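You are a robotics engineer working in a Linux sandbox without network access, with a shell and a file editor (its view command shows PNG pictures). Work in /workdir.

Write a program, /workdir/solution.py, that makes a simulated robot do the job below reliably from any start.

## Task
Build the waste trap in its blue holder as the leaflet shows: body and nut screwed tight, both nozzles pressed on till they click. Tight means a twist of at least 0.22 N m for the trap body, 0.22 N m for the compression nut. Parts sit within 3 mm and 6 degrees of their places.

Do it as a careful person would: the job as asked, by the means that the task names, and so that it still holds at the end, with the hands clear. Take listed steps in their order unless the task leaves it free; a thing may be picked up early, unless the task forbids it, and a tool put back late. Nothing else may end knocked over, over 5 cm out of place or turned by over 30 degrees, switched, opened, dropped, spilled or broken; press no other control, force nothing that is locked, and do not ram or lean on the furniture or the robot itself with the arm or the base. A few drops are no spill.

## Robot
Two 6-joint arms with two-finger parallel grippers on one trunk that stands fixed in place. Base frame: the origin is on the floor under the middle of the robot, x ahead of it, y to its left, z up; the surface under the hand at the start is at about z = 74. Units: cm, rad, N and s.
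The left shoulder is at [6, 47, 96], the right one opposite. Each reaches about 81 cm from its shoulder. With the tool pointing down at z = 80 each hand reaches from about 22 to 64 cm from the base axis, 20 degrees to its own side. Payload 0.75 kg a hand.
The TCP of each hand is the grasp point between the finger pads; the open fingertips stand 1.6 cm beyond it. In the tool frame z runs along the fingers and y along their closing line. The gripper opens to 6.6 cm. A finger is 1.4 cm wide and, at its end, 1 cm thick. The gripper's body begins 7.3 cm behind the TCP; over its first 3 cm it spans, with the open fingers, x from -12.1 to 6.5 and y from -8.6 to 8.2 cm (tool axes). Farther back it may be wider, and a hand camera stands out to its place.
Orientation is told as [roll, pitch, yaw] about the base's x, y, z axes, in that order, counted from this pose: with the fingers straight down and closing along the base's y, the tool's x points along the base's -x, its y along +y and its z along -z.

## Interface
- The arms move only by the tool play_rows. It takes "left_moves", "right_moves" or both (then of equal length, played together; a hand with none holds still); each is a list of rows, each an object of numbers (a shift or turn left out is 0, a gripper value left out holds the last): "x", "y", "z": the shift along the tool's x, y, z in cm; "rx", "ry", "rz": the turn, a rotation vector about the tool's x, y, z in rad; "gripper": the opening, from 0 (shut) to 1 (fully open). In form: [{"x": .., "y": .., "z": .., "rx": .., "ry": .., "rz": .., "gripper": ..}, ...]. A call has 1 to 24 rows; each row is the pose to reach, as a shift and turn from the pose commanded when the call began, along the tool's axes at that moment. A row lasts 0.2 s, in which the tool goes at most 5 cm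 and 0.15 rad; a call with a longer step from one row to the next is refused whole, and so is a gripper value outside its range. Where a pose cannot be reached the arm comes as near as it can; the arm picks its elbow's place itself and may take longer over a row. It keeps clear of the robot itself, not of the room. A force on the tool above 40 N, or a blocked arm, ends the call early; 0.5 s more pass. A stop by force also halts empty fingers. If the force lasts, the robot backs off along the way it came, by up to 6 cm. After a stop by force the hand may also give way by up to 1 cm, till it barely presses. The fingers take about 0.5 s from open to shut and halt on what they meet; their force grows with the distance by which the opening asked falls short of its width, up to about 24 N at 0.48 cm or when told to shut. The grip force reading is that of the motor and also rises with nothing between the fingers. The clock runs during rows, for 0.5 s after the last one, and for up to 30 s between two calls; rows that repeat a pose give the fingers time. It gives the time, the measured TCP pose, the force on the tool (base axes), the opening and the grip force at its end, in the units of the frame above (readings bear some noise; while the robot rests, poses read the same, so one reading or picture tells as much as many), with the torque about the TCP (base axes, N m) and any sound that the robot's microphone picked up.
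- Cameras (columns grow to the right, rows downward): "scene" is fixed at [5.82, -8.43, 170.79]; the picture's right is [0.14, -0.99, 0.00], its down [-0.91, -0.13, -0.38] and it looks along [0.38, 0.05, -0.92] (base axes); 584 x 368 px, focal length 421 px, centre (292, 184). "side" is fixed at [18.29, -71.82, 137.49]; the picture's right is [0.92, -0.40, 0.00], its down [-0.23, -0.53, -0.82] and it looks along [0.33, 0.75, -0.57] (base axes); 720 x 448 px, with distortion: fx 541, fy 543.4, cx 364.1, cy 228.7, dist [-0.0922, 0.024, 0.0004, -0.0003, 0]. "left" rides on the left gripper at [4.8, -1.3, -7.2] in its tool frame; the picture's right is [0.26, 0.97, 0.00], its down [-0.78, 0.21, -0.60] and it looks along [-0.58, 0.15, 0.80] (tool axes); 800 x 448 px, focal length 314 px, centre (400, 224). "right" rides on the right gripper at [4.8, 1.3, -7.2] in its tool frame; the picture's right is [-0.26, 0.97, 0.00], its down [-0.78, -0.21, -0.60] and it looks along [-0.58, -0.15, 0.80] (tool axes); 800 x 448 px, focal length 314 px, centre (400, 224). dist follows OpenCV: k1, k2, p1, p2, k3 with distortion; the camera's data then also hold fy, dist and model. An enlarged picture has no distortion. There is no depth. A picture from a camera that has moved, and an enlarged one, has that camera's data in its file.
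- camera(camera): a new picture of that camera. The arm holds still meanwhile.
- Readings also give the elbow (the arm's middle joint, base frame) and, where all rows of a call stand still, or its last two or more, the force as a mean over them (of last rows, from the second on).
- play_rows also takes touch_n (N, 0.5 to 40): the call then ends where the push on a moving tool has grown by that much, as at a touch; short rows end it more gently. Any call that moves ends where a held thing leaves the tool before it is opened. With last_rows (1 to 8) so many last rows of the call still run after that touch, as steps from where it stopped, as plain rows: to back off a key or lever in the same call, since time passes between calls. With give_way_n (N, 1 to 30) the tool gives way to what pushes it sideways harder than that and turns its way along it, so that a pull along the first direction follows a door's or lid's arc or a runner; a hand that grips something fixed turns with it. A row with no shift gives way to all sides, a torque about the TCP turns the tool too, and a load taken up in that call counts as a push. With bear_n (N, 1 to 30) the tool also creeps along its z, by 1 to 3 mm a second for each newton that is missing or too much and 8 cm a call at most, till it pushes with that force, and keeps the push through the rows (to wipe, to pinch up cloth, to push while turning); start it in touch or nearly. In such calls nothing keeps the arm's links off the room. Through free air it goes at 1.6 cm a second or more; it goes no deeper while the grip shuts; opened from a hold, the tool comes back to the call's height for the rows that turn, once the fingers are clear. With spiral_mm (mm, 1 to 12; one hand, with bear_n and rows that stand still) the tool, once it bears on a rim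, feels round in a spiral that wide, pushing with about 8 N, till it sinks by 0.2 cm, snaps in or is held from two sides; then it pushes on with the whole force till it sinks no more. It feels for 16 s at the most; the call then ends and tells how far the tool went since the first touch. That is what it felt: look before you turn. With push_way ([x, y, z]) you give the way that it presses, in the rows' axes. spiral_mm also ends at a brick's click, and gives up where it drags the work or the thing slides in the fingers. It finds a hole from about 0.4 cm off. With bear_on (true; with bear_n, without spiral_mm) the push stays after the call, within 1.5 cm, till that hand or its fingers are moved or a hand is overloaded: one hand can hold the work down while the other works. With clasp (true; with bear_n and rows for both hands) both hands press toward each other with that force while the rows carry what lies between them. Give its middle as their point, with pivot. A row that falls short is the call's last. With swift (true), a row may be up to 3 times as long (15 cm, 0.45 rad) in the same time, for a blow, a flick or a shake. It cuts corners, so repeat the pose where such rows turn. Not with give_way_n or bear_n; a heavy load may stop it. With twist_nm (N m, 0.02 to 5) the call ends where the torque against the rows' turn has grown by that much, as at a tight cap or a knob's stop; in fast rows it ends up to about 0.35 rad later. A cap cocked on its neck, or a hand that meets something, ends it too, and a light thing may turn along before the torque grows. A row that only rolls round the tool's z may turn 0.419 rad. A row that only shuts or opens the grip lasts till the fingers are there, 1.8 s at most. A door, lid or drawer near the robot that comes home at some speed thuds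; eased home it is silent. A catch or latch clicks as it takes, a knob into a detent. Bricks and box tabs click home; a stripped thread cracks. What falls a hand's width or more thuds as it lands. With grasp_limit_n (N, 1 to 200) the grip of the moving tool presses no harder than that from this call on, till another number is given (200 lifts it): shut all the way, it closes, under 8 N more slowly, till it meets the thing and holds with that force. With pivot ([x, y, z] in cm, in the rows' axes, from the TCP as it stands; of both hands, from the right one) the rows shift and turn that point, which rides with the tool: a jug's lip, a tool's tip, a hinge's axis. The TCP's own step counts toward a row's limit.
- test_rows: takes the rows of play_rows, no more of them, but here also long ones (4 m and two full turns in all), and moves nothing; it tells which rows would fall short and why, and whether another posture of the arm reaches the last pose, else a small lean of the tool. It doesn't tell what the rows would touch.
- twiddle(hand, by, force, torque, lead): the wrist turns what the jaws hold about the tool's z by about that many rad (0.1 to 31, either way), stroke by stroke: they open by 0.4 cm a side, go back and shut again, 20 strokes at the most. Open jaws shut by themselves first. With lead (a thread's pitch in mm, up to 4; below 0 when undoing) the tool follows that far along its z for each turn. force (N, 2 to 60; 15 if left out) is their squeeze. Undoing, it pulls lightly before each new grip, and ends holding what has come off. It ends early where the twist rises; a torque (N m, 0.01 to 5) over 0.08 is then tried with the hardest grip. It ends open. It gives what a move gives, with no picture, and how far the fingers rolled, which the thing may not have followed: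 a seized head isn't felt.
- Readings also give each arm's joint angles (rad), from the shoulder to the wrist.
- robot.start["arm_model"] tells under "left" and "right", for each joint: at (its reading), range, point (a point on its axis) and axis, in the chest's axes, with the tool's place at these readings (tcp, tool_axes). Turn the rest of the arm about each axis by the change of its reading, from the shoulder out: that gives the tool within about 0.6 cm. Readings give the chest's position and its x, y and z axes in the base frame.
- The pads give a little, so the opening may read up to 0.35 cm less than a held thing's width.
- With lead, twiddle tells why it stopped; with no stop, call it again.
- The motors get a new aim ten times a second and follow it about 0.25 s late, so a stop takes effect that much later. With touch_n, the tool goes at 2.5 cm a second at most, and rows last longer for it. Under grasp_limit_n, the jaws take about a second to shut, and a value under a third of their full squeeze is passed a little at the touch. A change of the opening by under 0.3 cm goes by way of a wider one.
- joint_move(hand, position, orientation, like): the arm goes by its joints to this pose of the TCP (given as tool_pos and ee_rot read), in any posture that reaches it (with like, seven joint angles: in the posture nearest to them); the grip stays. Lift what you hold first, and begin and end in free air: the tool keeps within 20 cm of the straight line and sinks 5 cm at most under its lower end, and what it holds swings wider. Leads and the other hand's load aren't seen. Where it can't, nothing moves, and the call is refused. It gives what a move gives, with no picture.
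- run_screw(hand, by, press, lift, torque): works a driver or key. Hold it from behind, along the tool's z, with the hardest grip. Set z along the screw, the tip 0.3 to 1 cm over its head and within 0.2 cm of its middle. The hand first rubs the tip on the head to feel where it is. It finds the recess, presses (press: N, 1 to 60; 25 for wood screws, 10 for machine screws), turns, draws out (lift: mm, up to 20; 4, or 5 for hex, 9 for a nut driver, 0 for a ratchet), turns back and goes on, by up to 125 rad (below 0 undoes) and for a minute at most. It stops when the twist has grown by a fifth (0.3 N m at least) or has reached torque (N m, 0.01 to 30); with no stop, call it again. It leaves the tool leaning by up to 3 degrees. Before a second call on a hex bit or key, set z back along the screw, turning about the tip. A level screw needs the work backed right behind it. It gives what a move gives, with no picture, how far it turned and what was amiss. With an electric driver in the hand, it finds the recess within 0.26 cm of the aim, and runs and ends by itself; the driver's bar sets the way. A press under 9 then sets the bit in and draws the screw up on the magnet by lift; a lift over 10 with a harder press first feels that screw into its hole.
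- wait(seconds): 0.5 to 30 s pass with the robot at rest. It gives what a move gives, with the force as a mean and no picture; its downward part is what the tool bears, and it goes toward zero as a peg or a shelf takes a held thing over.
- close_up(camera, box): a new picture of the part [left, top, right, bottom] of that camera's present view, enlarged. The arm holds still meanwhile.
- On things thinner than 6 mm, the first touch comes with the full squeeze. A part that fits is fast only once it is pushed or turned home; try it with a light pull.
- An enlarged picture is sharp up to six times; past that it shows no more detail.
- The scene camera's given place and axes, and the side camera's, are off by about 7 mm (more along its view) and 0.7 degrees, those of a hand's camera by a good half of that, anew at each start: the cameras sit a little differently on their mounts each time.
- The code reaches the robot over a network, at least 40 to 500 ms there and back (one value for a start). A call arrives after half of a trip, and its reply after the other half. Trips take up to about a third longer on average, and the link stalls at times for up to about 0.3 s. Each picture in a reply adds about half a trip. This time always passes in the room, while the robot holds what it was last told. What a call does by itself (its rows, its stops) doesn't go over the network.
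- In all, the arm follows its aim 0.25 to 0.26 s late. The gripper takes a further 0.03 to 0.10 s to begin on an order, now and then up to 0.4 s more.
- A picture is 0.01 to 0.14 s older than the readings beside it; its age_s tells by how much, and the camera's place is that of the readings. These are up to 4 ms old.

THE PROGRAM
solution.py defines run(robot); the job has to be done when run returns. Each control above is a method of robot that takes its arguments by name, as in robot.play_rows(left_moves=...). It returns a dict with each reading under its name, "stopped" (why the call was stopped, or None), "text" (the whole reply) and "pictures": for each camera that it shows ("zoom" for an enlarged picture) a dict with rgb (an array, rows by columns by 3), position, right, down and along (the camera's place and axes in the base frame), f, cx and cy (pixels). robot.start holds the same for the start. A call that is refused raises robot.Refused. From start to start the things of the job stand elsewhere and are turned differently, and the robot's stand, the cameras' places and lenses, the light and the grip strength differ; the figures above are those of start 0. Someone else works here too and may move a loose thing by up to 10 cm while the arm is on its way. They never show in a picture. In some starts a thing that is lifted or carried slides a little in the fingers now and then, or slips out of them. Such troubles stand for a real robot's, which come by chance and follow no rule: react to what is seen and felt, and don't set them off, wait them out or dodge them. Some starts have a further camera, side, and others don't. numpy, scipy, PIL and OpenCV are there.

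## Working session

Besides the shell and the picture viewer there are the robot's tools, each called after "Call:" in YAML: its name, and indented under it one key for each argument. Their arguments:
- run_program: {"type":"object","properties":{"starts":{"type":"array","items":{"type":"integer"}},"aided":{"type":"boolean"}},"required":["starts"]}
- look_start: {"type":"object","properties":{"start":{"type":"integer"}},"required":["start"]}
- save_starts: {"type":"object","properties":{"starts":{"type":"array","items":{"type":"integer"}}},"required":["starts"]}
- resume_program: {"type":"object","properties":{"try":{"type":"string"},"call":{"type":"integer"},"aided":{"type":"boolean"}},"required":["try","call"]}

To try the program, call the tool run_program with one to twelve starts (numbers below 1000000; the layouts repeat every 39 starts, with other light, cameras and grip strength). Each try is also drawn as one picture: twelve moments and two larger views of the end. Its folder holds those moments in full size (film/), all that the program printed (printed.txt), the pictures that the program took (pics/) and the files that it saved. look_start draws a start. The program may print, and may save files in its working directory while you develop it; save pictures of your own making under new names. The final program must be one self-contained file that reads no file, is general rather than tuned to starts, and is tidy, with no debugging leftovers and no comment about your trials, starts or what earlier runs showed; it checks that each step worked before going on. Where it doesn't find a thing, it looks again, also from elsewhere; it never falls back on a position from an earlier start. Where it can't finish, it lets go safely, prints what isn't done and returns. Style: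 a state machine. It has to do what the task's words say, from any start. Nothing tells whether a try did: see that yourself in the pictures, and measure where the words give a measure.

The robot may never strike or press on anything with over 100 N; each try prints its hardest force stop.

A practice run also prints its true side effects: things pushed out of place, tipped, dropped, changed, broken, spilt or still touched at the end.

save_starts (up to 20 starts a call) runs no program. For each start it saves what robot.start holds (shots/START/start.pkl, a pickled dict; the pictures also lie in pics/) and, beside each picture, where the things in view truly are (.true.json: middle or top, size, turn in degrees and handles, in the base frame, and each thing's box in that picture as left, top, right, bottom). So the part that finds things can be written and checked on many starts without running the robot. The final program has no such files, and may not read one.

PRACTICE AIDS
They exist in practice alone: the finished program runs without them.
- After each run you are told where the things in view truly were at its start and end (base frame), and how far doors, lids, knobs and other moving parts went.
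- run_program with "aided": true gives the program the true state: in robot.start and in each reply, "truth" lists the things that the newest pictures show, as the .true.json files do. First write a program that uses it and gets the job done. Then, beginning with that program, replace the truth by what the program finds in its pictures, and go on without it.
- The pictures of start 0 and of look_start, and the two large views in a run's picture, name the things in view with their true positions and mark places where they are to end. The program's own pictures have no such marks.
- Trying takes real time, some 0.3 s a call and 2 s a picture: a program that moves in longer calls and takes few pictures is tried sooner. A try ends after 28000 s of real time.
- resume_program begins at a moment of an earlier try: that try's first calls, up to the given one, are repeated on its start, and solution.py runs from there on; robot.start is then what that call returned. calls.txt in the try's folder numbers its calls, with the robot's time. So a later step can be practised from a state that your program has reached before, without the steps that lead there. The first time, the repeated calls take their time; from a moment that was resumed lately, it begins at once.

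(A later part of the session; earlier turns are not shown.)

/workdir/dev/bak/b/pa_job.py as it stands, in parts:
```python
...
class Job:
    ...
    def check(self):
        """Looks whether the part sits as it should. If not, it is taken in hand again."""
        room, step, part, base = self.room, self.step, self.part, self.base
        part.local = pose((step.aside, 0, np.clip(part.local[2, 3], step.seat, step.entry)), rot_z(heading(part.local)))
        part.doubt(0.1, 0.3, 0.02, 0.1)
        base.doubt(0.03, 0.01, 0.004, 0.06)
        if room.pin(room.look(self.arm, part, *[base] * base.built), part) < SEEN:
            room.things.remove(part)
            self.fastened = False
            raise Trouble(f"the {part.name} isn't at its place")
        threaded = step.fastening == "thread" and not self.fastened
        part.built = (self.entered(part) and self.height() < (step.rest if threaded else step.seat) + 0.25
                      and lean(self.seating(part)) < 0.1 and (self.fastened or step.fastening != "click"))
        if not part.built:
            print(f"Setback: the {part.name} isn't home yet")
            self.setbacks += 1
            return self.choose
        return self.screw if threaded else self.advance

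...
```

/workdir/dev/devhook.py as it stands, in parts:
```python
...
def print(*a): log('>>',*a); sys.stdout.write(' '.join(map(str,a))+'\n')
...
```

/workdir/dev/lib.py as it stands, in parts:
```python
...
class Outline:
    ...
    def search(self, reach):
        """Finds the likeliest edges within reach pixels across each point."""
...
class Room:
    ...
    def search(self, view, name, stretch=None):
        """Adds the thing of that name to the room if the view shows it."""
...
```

View /workdir/runs/045_start360/film.png

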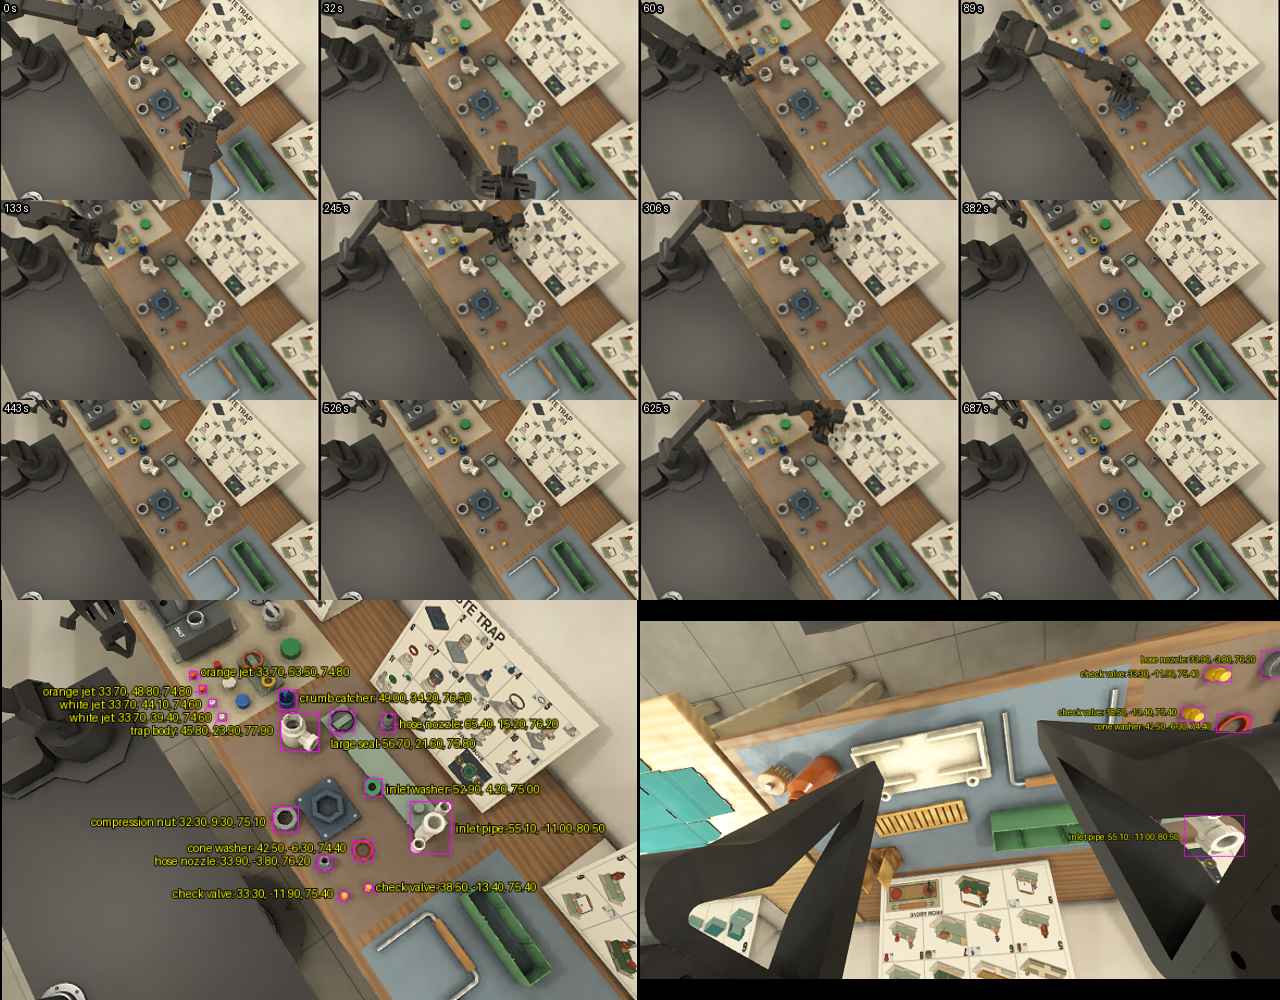

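```bash
cd /workdir/runs; for f in 0{24,25,26,28,29,30,31,37,38,41,42,43,44,46}_*/log.txt; do [ -f $f ] || continue; grep -q PROVOKED $f && continue; awk -v f=$(dirname $f) '/^[a-z_]+ \[[0-9]+\]/{st=$1 $2 $4; next} /^  plan/{pl=$0} /sight False/{match(pl,/from \[[^]]*\]/); print f, st, substr(pl,RSTART,RLENGTH), substr($0,16,70)}' $f; done | head -60; cat ../dev/p8_room.py
```

```text
028_start195 fetch[328]valve from [ 50.6  -10.56  75.4 ]  [([38.5, -14.3, 74.8], 89), ([50.1, -1.7, 75.4], 0)]
028_start209 fetch[330]valve from [38.13 13.31 75.43]  [([43.4, 21.3, 75.4], 0)]
028_start210 fetch[368]valve from [ 45.74 -17.39  75.39]  [([39.3, -13.0, 75.4], 0)]
028_start211 fetch[179]cone from [40.44 24.92 74.45]  []
037_start108 fetch[105]body from [56.15  0.34 76.2 ]  [([37.7, -18.7, 76.2], 0)]
037_start68 choose[623]washer from [52.22 21.79 74.58]  []
037_start68 choose[633]washer from [52.22 21.79 74.58]  []
037_start68 choose[643]washer from [52.22 21.79 74.58]  []
037_start68 choose[653]washer from [52.22 21.79 74.58]  []
037_start68 choose[663]washer from [52.22 21.79 74.58]  []
037_start68 choose[673]washer from [52.22 21.79 74.58]  []
037_start68 choose[683]washer from [52.22 21.79 74.58]  []
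037_start68 choose[693]washer from [52.22 21.79 74.58]  []
037_start68 choose[703]washer from [52.22 21.79 74.58]  []
037_start68 choose[713]washer from [52.22 21.79 74.58]  []
037_start68 choose[723]washer from [52.22 21.79 74.58]  []
037_start68 choose[733]washer from [52.22 21.79 74.58]  []
037_start68 choose[743]washer from [52.22 21.79 74.58]  []
037_start68 choose[753]washer from [52.22 21.79 74.58]  []
037_start68 choose[763]washer from [52.22 21.79 74.58]  []
037_start68 choose[773]washer from [52.22 21.79 74.58]  []
037_start68 choose[783]washer from [52.22 21.79 74.58]  []
037_start68 choose[793]washer from [52.22 21.79 74.58]  []
042_start333 choose[42]bottom from [32.68  2.76 76.77]  []
043_start337 fetch[14]bottom from [28.37  8.37 77.99]  [([28.6, 8.3, 76.9], 0)]
043_start342 fetch[147]body from [55.24  9.6  77.86]  []
043_start343 fetch[334]valve from [ 34.33 -11.87  75.4 ]  [([43.6, -8.9, 75.4], 0)]
044_start350 fetch[422]washer from [ 50.34 -17.21  74.59]  [([48.4, -8.9, 74.6], 0)]
044_start353 fetch[223]cone from [ 46.08 -27.64  74.44]  []
# ---------------------------------------------------------------- what is known of the room

PARTS = ("pipe", "body", "bottom", "nut", "nozzle", "nozzle", "catcher", "seal", "cone", "washer", "valve", "valve")
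# Stretches of the table, counted from the holder, on which things are looked for.
STRETCH = {"board": ((11, -6), (23, 6)), "leaflet": ((24, -20), (40, 20))}
BENCH = ((-14, -40), (29, 40))
FOUND = 0.3


class Room:
    """The things on the bench, as the scene camera and the hands' cameras have shown them."""

    def __init__(self, robot, arms):
        self.robot, self.arms, self.things, self.holder, self.tumbled = robot, arms, [], None, set()
        self.scene, self.gains = Frame(camera_pose(robot.start["pictures"]["scene"])), np.ones(3)

    def named(self, name):
        return [thing for thing in self.things if thing.name == name]

    def without(self, *left_out):
        return [thing for thing in self.things if thing not in left_out]

    def loose(self, name=None):
        """The things, of that name or of any, that are neither fixed nor built in."""
        return [thing for thing in self.things
                if name in (None, thing.name) and not thing.built and thing.name not in ("holder", "mat")]

    def spare(self):
        """The parts that aren't built in yet."""
        return [thing for thing in self.loose() if thing.name in PARTS]

    def obstacles(self, *left_out):
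        """What a hand must keep clear of, with the work of others beside the mat and the arms' own plinth."""
        around = [Thing("neighbours", self.holder.T), Thing("plinth", np.eye(4))]
        return self.without(*left_out, *self.named("mat")) + around

    def in_sight(self):
        """Everything that a picture may show."""
        return self.things + [finger for arm in self.arms for finger in arm.fingers]

    def stretch(self, name):
        return self.holder.T[:2, 3] + np.array(STRETCH.get(name, BENCH))

    def overview(self):
        """A sharp view of the bench from the scene camera. The first one begins with finding the holder."""
        whole = self.robot.camera(camera="scene")["pictures"]["scene"]
        if self.holder is None:
            self.gains = mat_gains(whole, self.scene, spread_points((33, -14), (55, 18), 0.7))
            merit, holder = find(View(whole, self.scene, self.gains), "holder", (20, -30), (65, 30), [])
            if merit < FOUND:
                raise Trouble("the holder doesn't show")
            self.holder, self.things = holder, [holder, Thing("mat", np.eye(4), holder)]
        view = View(whole, self.scene)
        pixels = view.project(spread_points(*self.stretch("bench"), 2.0))
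        pixels, size = pixels[view.holds(pixels, 0)], view.size / 3
        low, span = pixels.min(axis=0), np.ptp(pixels, axis=0)
        corners = itertools.product(*(np.linspace(a, a + max(b - c, 0), int(b / c) + 1)
                                      for a, b, c in zip(low, span, size)))
        boxes = [np.r_[corner, corner + size].tolist() for corner in np.minimum(list(corners), view.size - size)
                 if ((pixels > corner) & (pixels < corner + size)).all(axis=1).sum() > 8]
        tiles = [self.robot.close_up(camera="scene", box=box)["pictures"]["zoom"] for box in boxes]
        view = View(mosaic(whole, tiles), self.scene, self.gains)
        view.expose(self.things)
        return view

    def search(self, view, name, stretch=None):
        """Adds the thing of that name to the room if the view shows it."""
        stretch = self.stretch(name) if stretch is None else stretch
        merit, thing = find(view, name, *stretch, self.things, name in self.tumbled)
        if merit < 0.45 and name in ("pipe", "body", "bottom"):
            again = find(view, name, *stretch, self.without(*self.named("leaflet")), name in self.tumbled, 14)
            merit, thing = max((merit, thing), again, key=lambda result: result[0])
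        if merit < (FOUND if name in PARTS else 0.15):
            return None
        self.things.append(thing)
        return thing

    def missing(self):
        wanted = ("board", "leaflet") + PARTS
        return [name for i, name in enumerate(wanted) if len(self.named(name)) <= wanted[:i].count(name)]

    def register(self, arm, view, shown):
        """Searches for the hand's pose in a view, again and again till the things bear one out. Gives its merit."""
        room, best = self.in_sight(), (-1.0, None)
        for seed in range(6):
            arm.doubt()
            spread = arm.tool.spread
            arm.tool.spread = spread * (1 + seed) ** 1.5
            align(view, shown, room, arm.tool, seed)
            fit([view], shown, room, frames=[arm.tool])
            merit = np.mean(sorted(agreement(view, thing, room) for thing in shown)[-4:])
            best = max(best, (merit, arm.tool.T), key=lambda result: result[0])
            if merit > 0.3:
                break
        arm.tool.local, arm.tool.spread = best[1], spread
        return best[0]

    def calibrate(self, overview):
        """Ties the scene camera, both hands and all things together. The hands must face the bench."""
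        shown = self.without(*self.named("mat"))
        for thing in shown:
            thing.doubt(3.0, *((0.01, 0.001) if thing.name in FURNITURE else (0.05, 0.02)), 0.1)
        self.scene.believe([0.7] * 3 + [0.012] * 3)
        fit([overview], shown, self.things, (5, 3))
        views = [overview]
        for arm in self.arms:
            picture = self.robot.camera(camera=arm.side)["pictures"][arm.side]
            mat = carry(self.holder.T, spread_points((-11, -23), (20, 23), 0.8) - TABLE * UP)
            arm.gains = mat_gains(picture, arm.camera, mat, shown + arm.fingers)
            views.append(View(picture, arm.camera, arm.gains))
            arm.find_fingers(views[-1])
            if self.register(arm, views[-1], shown) < 0.25:
                raise Trouble(f"the {arm.side} hand's picture doesn't match the bench")
            views[-1].expose(self.in_sight())
        fit(views, shown, self.in_sight(), (6, 4, 3))
        for arm in self.arms:
            arm.learn()
        self.scene.believe(None)
        self.holder.believe(None)
        return views

    def revise(self, view):
        """Looks in a view for the loose things that it doesn't bear out, and for those that are missing."""
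        for thing in self.loose():
            if not thing.parent and agreement(view, thing, self.in_sight()) < 0.15:
                self.things.remove(thing)
                if not self.search(view, thing.name):
                    self.things.append(thing)
        for name in self.missing():
            self.search(view, name)

    def look(self, arm, *loosened):
        """Takes a picture from a hand, and fits that hand and the things in view to it.

        The loosened things keep the doubt that they were given; the others hardly move."""
        view = arm.view()
        view.expose(self.in_sight())
        eye = view.camera.T
        shown = [thing for thing in self.without(*self.named("mat"))
                 if 0 < (thing.middle - eye[:3, 3]) @ eye[:3, 2] < 45]
        for thing in self.without(*loosened):
            thing.trust()
        arm.doubt()
        if np.abs(arm.q - arm.fitted_at).max() > 0.25:
            align(view, [thing for thing in shown if thing is not arm.held], self.in_sight(), arm.tool)
        fit([view], shown, self.in_sight())
        arm.learn()
        return view

    def pin(self, view, thing):
        """Tries four times the doubt on a thing just fitted to a view, and gives the better agreement."""
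        room = self.in_sight()
        near = agreement(view, thing, room), 0.05, thing.local
        thing.spread = 16 * thing.spread
        starts, results = guesses(view, [thing], room, thing), [near]
        align(view, [thing], room, thing)
        for thing.local in [thing.local] + starts:
            fit([view], [thing], room, (6, 4, 3), [thing])
            surprise = thing.drift() @ np.linalg.solve(thing.spread, thing.drift())
            results.append((agreement(view, thing, room), -0.003 * surprise, thing.local))
        merit, _, thing.local = max(results, key=lambda result: result[0] + result[1])
        return merit
```

```bash
cd /workdir/runs; for d in 035_start* 039_start* 040_start* 045_start*; do n=$(grep -c Setback $d/printed.txt); [ $n -gt 0 ] && echo "$d: $(grep Setback $d/printed.txt | sed 's/Setback: the //' | cut -c1-32 | uniq -c | tr -s ' ' | tr '\n' ';') $(tail -1 $d/printed.txt | cut -c1-20)"; done; for d in 043_start* 044_start*; do n=$(grep -c Setback $d/printed.txt); [ $n -gt 0 ] && echo "$d: $(grep Setback $d/printed.txt | sed 's/Setback: the //' | cut -c1-32 | uniq -c | tr -s ' ' | tr '\n' ';') $(tail -1 $d/printed.txt | cut -c1-20)"; done; cat ../dev/pv.py; ls 045_start358/pics | sed -n 60,130p | tr '\n' ' '
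```

```text
035_start27:  9 Setback: there is no way to grip; Not done: pipe, wash
035_start29:  10 thread is out of reach; Not done: body, cone
035_start30:  10 thread is out of reach; Not done: body, cone
035_start34:  10 thread is out of reach; Not done: body, cone
035_start35:  1 seal has left the fingers; 1 cone has left the fingers; The trap is built.
039_start313:  1 cone isn't home yet; The trap is built.
039_start315:  1 cone doesn't go in; The trap is built.
039_start321:  1 cone isn't home yet; The trap is built.
039_start37:  1 fingers don't get round the bott; The trap is built.
039_start38:  1 pipe has left the fingers; The trap is built.
040_start323:  1 cone doesn't go in; The trap is built.
040_start326:  10 Setback: there is no way to grip; Not done: cone, nut,
040_start327:  1 cone doesn't go in; 1 cone isn't home yet; 2 cone doesn't go in; The trap is built.
040_start329:  1 valve doesn't go in; The trap is built.
040_start330:  1 cone isn't home yet; The trap is built.
040_start331:  1 valve doesn't go in; The trap is built.
040_start333:  1 nozzle isn't home yet; 1 fingers haven't got the nozzle a; 3 nozzle isn't at its place; 5 Setback: there is no way to grip; Not done: nozzle, wa
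045_start357:  7 cone isn't home yet; The trap is built.
045_start358:  2 cone isn't home yet; 3 cone doesn't go in; 1 cone isn't home yet; The trap is built.
045_start359:  1 cone isn't home yet; The trap is built.
045_start360:  1 bottom has left the fingers; 5 Setback: there is no way to grip; Not done: bottom, ca
045_start361:  1 washer isn't home yet; The trap is built.
043_start333:  1 Setback: there is no way to grip; 1 washer doesn't go in; The trap is built.
043_start334:  2 valve doesn't go in; The trap is built.
044_start344:  1 body has left the fingers; 1 pipe has left the fingers; The trap is built.
044_start346:  1 nozzle isn't home yet; The trap is built.
044_start352:  1 bottom has left the fingers; The trap is built.
044_start353:  2 cone doesn't go in; 1 valve doesn't go in; The trap is built.
import cv2,numpy as np,sys,glob
run,st=sys.argv[1:3]; a=[]
for n in sys.argv[3:]:
    f=glob.glob(f'/workdir/runs/{run}_start{st}/pics/{int(n):03d}_*.png')[0]; i=cv2.resize(cv2.imread(f),(640,358),interpolation=cv2.INTER_AREA)
    cv2.putText(i,f.split('/')[-1],(5,20),0,.6,(0,255,255),2); a.append(i)
a+=[0*a[0]]*(-len(a)%3)
cv2.imwrite('/tmp/m.png',np.vstack([np.hstack(a[i:i+3]) for i in range(0,len(a),3)]))
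096_left.png 099_left.json 099_left.png 112_left.json 112_left.png 115_left.json 115_left.png 117_left.json 117_left.png 123_left.json 123_left.png 125_left.json 125_left.png 136_left.json 136_left.png 139_left.json 139_left.png 141_left.json 141_left.png 147_left.json 147_left.png 150_left.json 150_left.png 153_left.json 153_left.png 165_left.json 165_left.png 168_left.json 168_left.png 183_left.json 183_left.png 197_left.json 197_left.png 215_left.json 215_left.png 218_left.json 218_left.png 220_left.json 220_left.png 226_left.json 226_left.png 228_left.json 228_left.png 230_left.json 230_left.png 237_left.json 237_left.png 243_left.json 243_left.png 245_left.json 245_left.png 247_left.json 247_left.png 256_left.json 256_left.png 259_left.json 259_left.png 261_left.json 261_left.png 268_left.json 268_left.png 271_left.json 271_left.png 273_left.json 273_left.png 283_left.json 283_left.png 286_left.json 286_left.png 288_left.json 288_left.png 
```

```bash
cd /workdir; grep -l "spiral" runs/*/solution.py dev/*.py dev/bak/*/*.py 2>/dev/null | head -20; grep -h -i "spiral\|felt\|sank" runs/*/log.txt runs/*/printed.txt 2>/dev/null | cut -c1-260 | head -30; cat runs/045_start357/calls.txt | sed -n 255,300p | tr '\n' ';'
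```

```text
runs/015_start19/solution.py
runs/016_start19/solution.py
runs/016_start3/solution.py
runs/017_start19/solution.py
runs/017_start3/solution.py
runs/018_start19/solution.py
spiral 0 0
   [74] play_rows: stopped in row 2 (left hand): it sank and bears again, or is held from two sides; the commanded pose is now the measured one | the left tool went since the first touch: [-0.07, 0.09, -1.37] stopped in row 2 (left hand): it sank and bears aga
 spiralled 7.7 [ 0.21 -0.03  1.2 ] (seat 1.2 entry 2.82) lean 0.6 force [-3.67  5.27  7.45] op 5.54 lead [0. 0. 0. 0. 0. 0.] moment [-0.23 -0.03  0.01]
spiral 0.35 0
   [81] play_rows: stopped in row 2 (left hand): it sank and bears again, or is held from two sides; the commanded pose is now the measured one | the left tool went since the first touch: [-0.51, 0.27, -1.54] stopped in row 2 (left hand): it sank and bears aga
 spiralled 15.7 [ 0.19 -0.05  1.2 ] (seat 1.2 entry 2.82) lean 1.8 force [0.38 1.34 8.64] op 5.54 lead [0. 0. 0. 0. 0. 0.] moment [0.01 0.2  0.03]
spiral -0.3 0.3
   [88] play_rows: stopped in row 2 (left hand): it sank and bears again, or is held from two sides; the commanded pose is now the measured one | the left tool went since the first touch: [0.0, -0.02, -1.21] stopped in row 2 (left hand): it sank and bears agai
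 spiralled 4.2 [0.17 0.   1.17] (seat 1.2 entry 2.82) lean 1.2 force [ 0.91 -0.22  5.38] op 5.54 lead [0. 0. 0. 0. 0. 0.] moment [-0.07  0.06 -0.02]
   [89] play_rows: stopped in row 2 (left hand): it sank and bears again, or is held from two sides; the commanded pose is now the measured one | the left tool went since the first touch: [-0.54, 0.06, -6.48] stops so far: 2, the hardest at 40 N stopped in row
  spiralled [ 1.02 -1.21  2.63] (seat 4.06 entry 5.6) lean 4.3 force [-0.47  1.04  5.41] op 5.67
  spiralled [ 0.4  -0.31  2.11] (seat 4.5 entry 5.6) lean 2.1 force [ 1.4  -1.72  7.6 ] op 4.27
  spiralled [0.26 0.37 2.64] (seat 1.2 entry 2.82) lean 1.3 force [ 0.46 -1.41  9.34] op 5.5
   [35] play_rows: stopped in row 2 (left hand): it sank and bears again, or is held from two sides | the left tool went since the first touch: [-0.41, 0.55, -0.68]
  spiralled [-0.11  0.47  1.8 ] (seat 1.2 entry 2.82) lean 2.0 force [ 1.07 -0.95  9.09] op 5.47
  spiralled [ 0.37 -0.36  5.24] (seat 4.5 entry 5.6) lean 0.1 force [-0.96  1.93  9.16] op 4.31
  spiralled [0.31 0.5  2.66] (seat 1.2 entry 2.82) lean 1.8 force [-0.03  0.78  9.27] op 5.5
255 542.9 s play_rows;256 544.3 s play_rows;257 545.8 s play_rows;258 548.2 s play_rows;259 549.0 s play_rows;260 550.0 s play_rows;261 552.2 s play_rows;262 553.2 s play_rows;263 553.3 s camera;264 560.6 s play_rows;265 565.1 s play_rows;266 565.2 s camera;267 569.2 s play_rows;268 569.3 s camera;269 572.3 s play_rows;270 574.0 s play_rows;271 576.2 s play_rows;272 577.4 s play_rows;273 578.4 s play_rows;274 579.4 s play_rows;275 581.7 s play_rows;276 582.7 s play_rows;277 582.8 s camera;278 589.7 s play_rows;279 595.3 s play_rows;280 595.4 s camera;281 598.8 s play_rows;282 598.9 s camera;283 601.7 s play_rows;284 603.4 s play_rows;285 605.8 s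 play_rows;286 606.7 s play_rows;287 608.0 s play_rows;288 610.2 s play_rows;289 611.0 s play_rows;290 611.1 s camera;291 619.6 s play_rows;292 621.8 s play_rows;293 621.9 s camera;294 625.9 s play_rows;295 626.0 s camera;296 629.6 s play_rows;297 631.0 s play_rows;298 632.7 s play_rows;299 634.9 s play_rows;300 635.7 s play_rows;
```

```bash
cd /workdir; cat dev/p2_fit.py | sed -n 1,289p; cat dev/ck.py
```

```text
# ---------------------------------------------------------------- fitting shapes to pictures

class Frame:
    """A pose on a parent frame, or in the base frame. With a solid, it is a thing in the room.

    Its spread tells how far a fit may move it from its mean. With no spread it is fixed."""

    def __init__(self, local, parent=None, solid=None):
        self.local, self.parent, self.solid, self.fitted_spread = local, parent, solid, None
        self.believe(None)

    @property
    def T(self):
        return self.parent.T @ self.local if self.parent else self.local

    def chain(self):
        return self.parent.chain() + [self] if self.parent else [self]

    def hang(self, parent):
        """Makes the frame ride on another one from now on, where it is."""
        self.local, self.parent = inverse(parent.T) @ self.T if parent else self.T, parent
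        self.believe(None)

    def believe(self, spread):
        """Takes six standard deviations in the frame's own axes, or their covariance."""
        self.mean = self.local
        self.spread = np.diag(np.square(spread)) if np.ndim(spread) == 1 else spread

    def drift(self):
        return twist(inverse(self.mean) @ self.local)


# For each paint: the range of its log brightness, its two tints, and how far these scatter.
PAINTS = {
    MAT: (4.2, 4.8, 0.103, -0.006, 0.015),
    SLATE: (3.7, 4.7, -0.083, -0.003, 0.02),
    SAGE: (4.4, 5.1, 0.005, 0.028, 0.01),
    WHITE: (4.75, 5.6, 0.038, 0.002, 0.014),
    GREY: (4.1, 4.95, 0.007, -0.002, 0.013),
    YELLOW: (4.3, 5.2, 0.36, 0.073, 0.045),
    RED: (3.8, 4.8, 0.36, -0.14, 0.05),
    GREEN: (3.7, 4.7, -0.083, 0.225, 0.05),
    BLUE: (3.4, 4.8, -0.31, -0.05, 0.06),
    BLACK: (2.0, 4.0, 0.03, 0.003, 0.025),
    STEEL: (4.7, 5.7, 0.01, 0.0, 0.03),
}
MAT_COLOUR, WHITE_TINT = np.array([112.0, 94.0, 80.0]), np.float32([1.06, 1.0, 0.94])
USUAL_LIGHT = {MAT: 4.62, SLATE: 4.35, SAGE: 4.9, WHITE: 5.08}


def shades(rgb):
    """Log brightness and two tints of colours."""
    r, g, b = np.moveaxis(rgb, -1, 0)
    total = r + g + b + 24
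    return np.stack([np.log(total / 3), (r - b) / total, (g - (r + b) / 2) / total], axis=-1)


def likeness(shade, paint, shadow=0.0):
    """From 0 to 1: how well shades suit a paint, which may lie in so deep a shadow."""
    low, high, a, b, scatter = PAINTS[paint]
    off = ((np.maximum(low - shadow - shade[..., 0], 0) + np.maximum(shade[..., 0] - high, 0)) / 0.15) ** 2
    off = off + ((shade[..., 1] - a) ** 2 + 2 * (shade[..., 2] - b) ** 2) / scatter ** 2
    return 1 / (1 + (off / 5) ** 2)


class View:
    """A picture and the frame of its camera. The gains undo that camera's brightness and colour cast.

    Where the picture is overexposed, it is taken to show white plastic."""

    def __init__(self, picture, camera, gains=(1, 1, 1)):
        self.camera, self.f = camera, picture["f"]
        self.centre = np.array([picture["cx"], picture["cy"]]) - 0.5
        rgb = picture["rgb"] * np.float32(gains)
        white = (rgb / WHITE_TINT).max(axis=2, keepdims=True) * WHITE_TINT
        self.rgb = cv2.GaussianBlur(np.where(picture["rgb"] > 247, white, rgb), (0, 0), 0.6)
        self.size = np.array(self.rgb.shape[1::-1])
        self.shade, self.maps = shades(self.rgb), {}

    def expose(self, room):
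        """Brings the picture to the brightness that the paints of the known things usually have."""
        pixels = np.mgrid[8:self.size[0]:20, 8:self.size[1]:20].reshape(2, -1).T
        paint = cast([(thing.solid, thing.T) for thing in room], self.camera.T[:3, 3], self.rays(pixels))[2]
        light = lookup(self.shade, pixels)[:, 0]
        lack = np.concatenate([np.zeros(9)] + [usual - light[paint == known] for known, usual in USUAL_LIGHT.items()])
        self.rgb = self.rgb * np.float32(np.exp(np.clip(np.median(lack), -0.5, 0.5)))
        self.shade, self.maps = shades(self.rgb), {}

    def map(self, paint, blur=0):
        """Where the picture has that paint."""
        if (paint, blur) not in self.maps:
            self.maps[paint, blur] = (cv2.GaussianBlur(self.map(paint), (0, 0), blur) if blur
                                      else likeness(self.shade, paint).astype(np.float32))
        return self.maps[paint, blur]

    def project(self, points):
        local = carry(inverse(self.camera.T), points)
        return self.centre + self.f * local[..., :2] / np.maximum(local[..., 2:], 1e-3)

    def rays(self, pixels):
        local = np.column_stack([(pixels - self.centre) / self.f, np.ones(len(pixels))])
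        return unit(local) @ self.camera.T[:3, :3].T

    def holds(self, pixels, margin=3):
        return ((pixels > margin) & (pixels < self.size - 1 - margin)).all(axis=-1)


def camera_pose(picture):
    axes = np.column_stack([picture[k] for k in ("right", "down", "along")])
    return pose(picture["position"], Rotation.from_matrix(axes).as_matrix())


def lookup(image, pixels):
    """The image's values at any array of pixels, with the channels last."""
    count = pixels.size // 2
    flat = np.zeros((count // 256 + 1, 256, 2), np.float32)
    flat.reshape(-1, 2)[:count] = pixels.reshape(-1, 2)
    found = cv2.remap(image, flat, None, cv2.INTER_LINEAR, borderMode=cv2.BORDER_REPLICATE)
    found = found.reshape(flat.size // 2, -1)
    return found[:count].reshape(*pixels.shape[:-1], found.shape[1])


class Outline:
    """Points on the edges of one thing that a view should show, and where it does show them."""

    def __init__(self, view, thing, room, spacing=7.0):
        self.view, self.thing = view, thing
        T, eye = thing.T, view.camera.T[:3, 3]
        self.eye = carry(inverse(T), eye)
        self.gap = spacing * np.linalg.norm(self.eye - thing.solid.middle) / view.f
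        points, tangents = thing.solid.edges(self.eye, self.gap)
        pixels = view.project(carry(T, points))
        self.kept = np.flatnonzero(view.holds(pixels))
        self.points, self.pixels = points[self.kept], pixels[self.kept]
        if not len(self.kept):
            return
        along = unit(view.project(carry(T, self.points + 0.01 * tangents[self.kept])) - self.pixels)
        self.across = np.column_stack([-along[:, 1], along[:, 0]])
        sides = np.vstack([self.pixels + s * self.across for s in (0, -1.0, 1.0)])
        depth, normal, paint, index = (a.reshape(3, len(along), *a.shape[1:]) for a in
                                       cast([(t.solid, t.T) for t in room], eye, view.rays(sides)))
        own = np.linalg.norm(carry(T, self.points) - eye, axis=1)
        depth = np.minimum(depth, 1e4)
        mine = index[1:] == room.index(thing)
        shows = (depth[0] > own - 0.15) & mine.any(axis=0) & (mine | (depth[1:] > own - 0.3)).all(axis=0)
        step = ((paint[1] != paint[2]) | (np.abs(depth[1] - depth[2]) > 0.4 + 6 * own / view.f)
                | ((normal[1] * normal[2]).sum(axis=1) < 0.6))
        good = shows & step
        self.kept, self.points, self.pixels = self.kept[good], self.points[good], self.pixels[good]
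        flip = (~mine[0] | (mine[1] & (depth[2] < depth[1])))[good, None]
        self.across = np.where(flip, -self.across[good], self.across[good])
        self.inside, self.outside = np.where(flip, paint[:0:-1, good].T, paint[1:, good].T).T

    def __len__(self):
        return len(self.kept)

    def search(self, reach):
        """Finds the likeliest edges within reach pixels across each point."""
        steps = np.arange(-reach - 3, reach + 3.01, 0.5)
        line = self.pixels[:, None] + steps[:, None] * self.across[:, None]
        along = self.across[:, None, ::-1] * [1, -1]
        colour = sum(lookup(self.view.rgb, line + s * along) for s in (-1.2, 0, 1.2)) / 3
        change = colour[:, 2:] - colour[:, :-2]
        grey = change.mean(axis=2, keepdims=True)
        strength = np.sqrt(grey[..., 0] ** 2 + 3 * ((change - grey) ** 2).sum(axis=2))
        left, middle, right = strength[:, 4:-6], strength[:, 5:-5], strength[:, 6:-4]
        peak = (middle > left) & (middle >= right)
        offset = steps[6:-6] + 0.25 * (left - right) / np.minimum(left - 2 * middle + right, -1e-6) * peak
        strongest = strength.max(axis=1, keepdims=True).clip(1e-3)
        score = peak * middle ** 2 / (middle ** 2 + 4.0 ** 2) * (middle / strongest) ** 0.5
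        shade = shades(colour)
        for paint in set(self.inside):
            rows = self.inside == paint
            inner, outer, hollow = (likeness(shade[rows, k:k - 12], paint, shadow)
                                    for k, shadow in ((1, 0.8 * (paint == GREY)), (11, 0.0), (11, 1.5)))
            apart = (self.outside[rows] != paint)[:, None]
            score[rows] *= (0.05 + 0.95 * inner) * np.where(apart, 1 - 0.7 * outer, 0.05 + 0.65 * hollow)
        score *= self.view.holds(line[:, 6:-6], 1)
        best = np.argsort(-score, axis=1)[:, :4]
        self.offsets, self.scores = np.take_along_axis(offset, best, 1), np.take_along_axis(score, best, 1)

    def misfit(self, tolerance):
        """Each point's distance from its best edge, and the weight that it deserves."""
        moved = ((self.view.project(carry(self.thing.T, self.points)) - self.pixels) * self.across).sum(axis=1)
        miss = moved[:, None] - self.offsets
        weight = self.scores / (1 + (miss / tolerance) ** 2) ** 2
        best = np.arange(len(miss)), weight.argmax(axis=1)
        return miss[best], weight[best]

    def local(self):
        return carry(inverse(self.view.camera.T) @ self.thing.T, self.points)

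    def pull(self):
        """How each point's pixel moves across its edge as the point moves before the camera."""
        local = self.local()
        slant = (self.across * local[:, :2]).sum(axis=1) / local[:, 2]
        return np.column_stack([self.across, -slant]) * (self.view.f / local[:, 2:])

    def motions(self):
        """For each loose frame, how its six freedoms move each point before the camera."""
        local, found = self.local(), {}
        for end, sign in ((self.thing, 1), (self.view.camera, -1)):
            for frame in loose_frames([end]):
                T = inverse(self.view.camera.T) @ frame.T
                axes = np.broadcast_to(T[:3, :3].T, (len(local), 3, 3))
                motion = np.concatenate([axes, np.cross(axes, (local - T[:3, 3])[:, None])], axis=1)
                found[frame] = found.get(frame, 0) + sign * motion
        return found

    def slopes(self):
        pull = self.pull()
        return {frame: np.einsum("nij,nj->ni", motion, pull) for frame, motion in self.motions().items()}


def loose_frames(ends):
    return list(dict.fromkeys(frame for end in ends for frame in end.chain() if frame.spread is not None))


def adjust(outlines, frames, tolerance, noise=1.5):
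    """One Gauss-Newton step of the frames toward the edges found and toward their beliefs."""
    place = {frame: slice(6 * i, 6 * i + 6) for i, frame in enumerate(frames)}
    H, g = np.zeros((6 * len(frames),) * 2), np.zeros(6 * len(frames))
    for frame, at in place.items():
        H[at, at] = np.linalg.inv(frame.spread)
        g[at] = H[at, at] @ frame.drift()
    for outline in outlines:
        miss, weight = outline.misfit(tolerance)
        weight = weight / max(noise, tolerance) ** 2
        slopes = {frame: slope for frame, slope in outline.slopes().items() if frame in place}
        for frame, slope in slopes.items():
            g[place[frame]] += slope.T @ (weight * miss)
            for other, other_slope in slopes.items():
                H[place[frame], place[other]] += slope.T @ (weight[:, None] * other_slope)
    covariance = np.linalg.inv(H)
    for frame, at in place.items():
        frame.local, frame.fitted_spread = frame.local @ untwist(-covariance[at] @ g), covariance[at, at]


def fit(views, things, room, reaches=(10, 5, 3), frames=None):
    """Moves the loose frames until the things' edges lie on those in the views."""
    if frames is None:
        frames = loose_frames([view.camera for view in views] + list(things))
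    for reach in reaches:
        outlines = [o for view in views for thing in things if len(o := Outline(view, thing, room))]
        for outline in outlines:
            outline.search(reach)
        for share in (0.7, 0.5, 0.35, 0.25):
            adjust(outlines, frames, max(share * reach, 0.8))


def align(view, things, room, frame, seed=0, blurs=(12, 8, 5, 3, 2), tries=400):
    """Searches one frame's whole spread for the pose that puts the things' outlines on their paints."""
    dice, centre, scatter = np.random.default_rng(seed), np.zeros(6), frame.spread
    for blur in blurs:
        steps = dice.multivariate_normal(centre, scatter, tries, method="eigh")
        steps[0], score = centre, np.zeros(tries)
        for thing in things:
            outline = Outline(view, thing, room, 9.0)
            if not len(outline) or not (rim := outline.inside != outline.outside).any():
                continue
            local = outline.local()[rim] + np.einsum("ki,nij->knj", steps, outline.motions()[frame][rim])
            pixels = view.centre + view.f * local[..., :2] / np.maximum(local[..., 2:], 0.5)
            for paint in set(outline.inside[rim]):
                rows = outline.inside[rim] == paint
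                aside, image = (1 + 0.7 * blur) * outline.across[rim][rows], view.map(paint, blur)
                step = lookup(image, pixels[:, rows] - aside) - lookup(image, pixels[:, rows] + aside)
                score += step.sum(axis=(1, 2)) / np.sqrt(rim.sum() + 10)
        drift = frame.drift() + steps
        best = steps[np.argsort(0.02 * (drift @ np.linalg.inv(frame.spread) * drift).sum(axis=1) - score)[:tries // 16]]
        frame.local = frame.local @ untwist(best[:5].mean(axis=0))
        scatter = 1.5 * np.cov(best.T) + 0.1 * scatter


def guesses(view, things, room, frame, count=3, reach=24, tries=3000):
    """A few different poses within one frame's spread that bring the things' outlines onto edges."""
    steps = np.random.default_rng(0).multivariate_normal(np.zeros(6), frame.spread, tries, method="eigh")
    score, moves = np.zeros(tries), [np.zeros((tries, 1))]
    for outline in (o for thing in things if len(o := Outline(view, thing, room))):
        outline.search(reach)
        moves.append(steps @ outline.slopes()[frame].T)
        miss = moves[-1][..., None] - outline.offsets
        score += (outline.scores / (1 + (miss / 3) ** 2) ** 2).max(axis=2).sum(axis=1)
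    moves, found = np.hstack(moves), []
    for _ in range(count):
        found.append(frame.local @ untwist(steps[best := score.argmax()]))
        score[np.sqrt(np.mean((moves - moves[best]) ** 2, axis=1)) < 3] = -1
    return found


import sys,time
src=open('/workdir/dev/lib.py').read()+open('/workdir/dev/devhook.py').read().replace("open('log.txt','a')","open('/tmp/log.txt','a')").replace("open(f'ck_","open(f'/tmp/ck_")
exec(src)
import builtins; print=builtins.print
def load(f):
    j=Loader(open('/workdir/runs/'+f,'rb')).load(); JOB[0]=j; return j
```

```bash
cd /workdir/runs; cat > /tmp/cz.py <<'E'
import re,glob
rows=[]
for f in sorted(glob.glob('/workdir/runs/0[34][1-8]_*/log.txt')):
    if f.split('/')[-2][:3]<'031': continue
    st=None; g=None; hs=[]; pitch=None; ops=None
    for l in open(f):
        m=re.match(r'([a-z_]+) \[(\d+)\] t=\d+ ?(\w*)',l)
        if m: st=(m[1],m[3]); continue
        if not st or st[1]!='cone': continue
        if l.startswith('  plan'): pitch=re.search(r'pitch (-?\d+)',l)[1]+' lean'+re.search(r'lean (\d+)',l)[1]+' z'+re.search(r'from \[\s*\S+\s+\S+\s+(\S+?)\s*\]',l)[1]
        if '. grip' in l: g=[float(x) for x in re.search(r'\[(.*)\]',l)[1].split()]; hs=[]
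        if '. touch' in l and st[0]=='insert':
            v=[float(x) for x in re.search(r'touch \[(.*?)\]',l)[1].split()]; F=[float(x) for x in re.search(r'F \[(.*?)\]',l)[1].split()]; hs.append((v,F[2])); ops=l.split()[-1]
        if 'seated' in l and hs:
            rows.append((g[2],f.split('/')[-2],pitch,ops,hs[-1][0],hs[-1][1],len(hs),l.split()[1],re.search(r'\[(.*?)\]',l)[1]))
for r in sorted(rows): print(*r)
E
python3 /tmp/cz.py
```

```text
-0.12 034_start275 29 lean0 z74.44 4.16 [-0.09, 0.19, 7.69] 12.0 4 True -0.01  0.03  7.41
-0.12 034_start276 40 lean0 z74.45 4.13 [-0.17, 0.1, 7.84] 11.0 5 True -0.05  0.02  7.45
-0.11 034_start280 20 lean0 z75.22 4.15 [0.04, 0.11, 7.69] 7.0 4 True -0.03 -0.03  7.43
-0.08 034_start283 20 lean0 z75.21 4.17 [0.0, -0.05, 7.56] 5.0 3 True -0.02  0.05  7.45
-0.07 034_start286 20 lean0 z74.45 4.15 [0.08, 0.11, 7.69] 6.0 2 True -0.05 -0.01  7.44
0.02 034_start277 25 lean0 z75.23 4.17 [0.07, 0.15, 7.51] 5.0 4 True  0.   -0.06  7.45
0.04 034_start282 6 lean0 z74.45 4.16 [0.15, 0.09, 7.68] 14.0 4 True  0.02 -0.04  7.46
0.04 034_start290 20 lean0 z74.45 4.17 [-0.02, 0.12, 7.63] 5.0 2 True  0.03 -0.03  7.44
0.07 034_start294 20 lean0 z74.45 4.14 [-0.13, 0.19, 7.62] 9.0 3 True -0.01 -0.01  7.42
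0.1 034_start274 40 lean21 z75.06 4.18 [0.05, 0.12, 7.63] 9.0 3 True -0.05  0.02  7.46
0.1 034_start279 40 lean19 z74.94 4.15 [0.16, 0.08, 7.58] 8.0 3 True 0.01 0.03 7.46
0.85 037_start16 6 lean1 z74.47 4.16 [0.28, 0.09, 7.81] 12.0 4 True 0.06 0.02 7.4 
0.86 046_start360 6 lean1 z74.46 4.13 [0.26, 0.07, 7.72] 11.0 4 True -0.    0.08  7.44
0.9 044_start353 6 lean0 z74.46 4.19 [-0.15, 0.16, 7.75] 17.0 3 True -0.01 -0.07  7.45
0.93 043_start338 6 lean1 z74.45 4.15 [0.18, 0.09, 7.84] 15.0 4 True -0.04  0.05  7.44
0.93 044_start349 6 lean0 z74.45 4.14 [0.02, -0.02, 7.66] 7.0 2 True -0.01 -0.04  7.41
0.94 044_start350 6 lean1 z74.46 4.16 [0.17, 0.33, 7.91] 10.0 3 True -0.14 -0.15  7.6 
0.96 043_start339 6 lean0 z74.44 4.23 [0.15, 0.07, 7.67] 11.0 4 True -0.01  0.07  7.44
0.97 046_start358 20 lean0 z75.22 4.19 [0.09, 0.24, 7.9] 11.0 8 True -0.02 -0.07  7.45
0.98 037_start19 11 lean0 z74.47 4.2 [-0.12, 0.08, 7.71] 9.0 3 True -0.01 -0.    7.43
0.98 043_start342 20 lean0 z74.44 4.16 [0.03, 0.09, 7.84] 6.0 4 True 0.1  0.07 7.56
0.99 037_start30 20 lean0 z74.49 4.17 [-0.14, 0.15, 7.69] 9.0 4 False -0.24  0.09  7.56
0.99 037_start73 20 lean0 z75.22 4.21 [-0.02, 0.03, 7.64] 5.0 2 True  0.01 -0.03  7.5 
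1.0 038_start151 20 lean0 z75.22 4.17 [0.17, 0.29, 7.65] 10.0 4 True  0.01 -0.03  7.44
1.0 038_start69 20 lean0 z74.46 4.18 [-0.1, -0.05, 7.79] 5.0 6 True -0.05 -0.02  7.44
1.0 043_start335 6 lean0 z74.45 4.13 [0.05, 0.13, 7.66] 12.0 3 True -0.02  0.01  7.45
1.0 044_start346 20 lean0 z75.22 4.19 [0.02, 0.11, 7.75] 11.0 5 True  0.06 -0.04  7.44
1.02 037_start108 20 lean0 z74.44 4.17 [0.02, -0.06, 7.72] 4.0 3 True -0.06 -0.04  7.4 
1.02 037_start112 20 lean0 z75.23 4.2 [-0.04, 0.06, 7.65] 3.0 2 True -0.01  0.03  7.48
1.02 043_start337 6 lean0 z75.21 4.13 [0.16, 0.04, 7.79] 15.0 4 True  0.01 -0.    7.46
1.03 037_start27 6 lean1 z74.47 4.17 [0.16, 0.17, 7.71] 11.0 4 True -0.06  0.03  7.45
1.03 044_start351 20 lean0 z74.44 4.16 [0.15, 0.31, 7.64] 11.0 4 True -0.02  0.04  7.46
1.06 037_start34 20 lean0 z75.2 4.2 [0.05, 0.11, 7.65] 5.0 3 True -0.02 -0.04  7.45
1.09 043_start343 20 lean0 z74.43 4.14 [-0.04, -0.0, 7.61] 5.0 2 True -0.02 -0.01  7.43
1.11 038_start112 20 lean0 z75.23 4.17 [0.01, -0.01, 7.55] 3.0 2 True  0.   -0.02  7.4 
1.11 044_start347 40 lean0 z74.42 4.13 [-0.02, -0.0, 7.65] 5.0 4 True -0.01 -0.01  7.55
1.12 044_start345 40 lean0 z74.44 4.15 [-0.08, 0.1, 7.7] 10.0 4 True -0.08  0.04  7.42
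1.13 038_start147 20 lean0 z74.44 4.13 [-0.05, 0.03, 7.7] 3.0 2 True -0.05 -0.03  7.43
1.18 044_start354 40 lean0 z74.45 4.11 [0.1, -0.02, 7.5] 4.0 4 True  0.01 -0.03  7.42
1.2 044_start352 40 lean21 z75.04 4.2 [0.06, 0.13, 7.7] 7.0 2 True 0.01 0.01 7.47
1.2 046_start357 40 lean19 z74.98 4.15 [0.11, 0.1, 7.61] 9.0 5 True 0.04 0.01 7.47
1.24 043_start333 20 lean0 z74.44 4.13 [-0.04, 0.03, 7.7] 6.0 3 True -0.03 -0.02  7.47
1.24 043_start334 40 lean1 z74.77 4.11 [-0.05, 0.08, 7.64] 6.0 3 True -0.04  0.01  7.46
1.26 043_start336 20 lean0 z75.23 4.11 [0.0, 0.05, 7.43] 3.0 3 True -0.02 -0.03  7.4 
1.29 037_start69 20 lean0 z74.46 4.19 [0.18, -0.17, 7.56] 8.0 3 True -0.06 -0.    7.44
1.3 037_start107 25 lean0 z74.43 4.17 [0.09, -0.02, 7.36] 5.0 2 True -0.02 -0.03  7.37
1.31 037_start29 25 lean0 z74.42 4.16 [0.03, -0.11, 7.4] 5.0 3 True -0.03  0.01  7.35
1.31 044_start344 46 lean18 z74.96 4.15 [0.03, 0.05, 7.36] 6.0 4 True  0.01 -0.02  7.42
1.33 037_start68 25 lean0 z74.41 4.17 [0.02, 0.03, 7.65] 5.0 2 True -0.   -0.    7.47
1.34 043_start341 27 lean0 z74.44 4.16 [-0.09, 0.06, 7.49] 6.0 3 True -0.    0.06  7.43
1.35 043_start326 38 lean18 z74.96 4.16 [-0.09, 0.14, 7.69] 3.0 3 True -0.06 -0.06  7.42
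1.35 044_start348 25 lean0 z75.23 4.14 [0.18, 0.04, 7.6] 9.0 4 True -0.06 -0.    7.53
1.42 044_start355 25 lean0 z75.24 4.17 [0.17, -0.07, 7.57] 8.0 5 True -0.14 -0.13  7.56
1.75 043_start340 31 lean0 z75.23 4.12 [-0.03, 0.21, 7.31] 6.0 6 True 0.01 0.04 7.38
```

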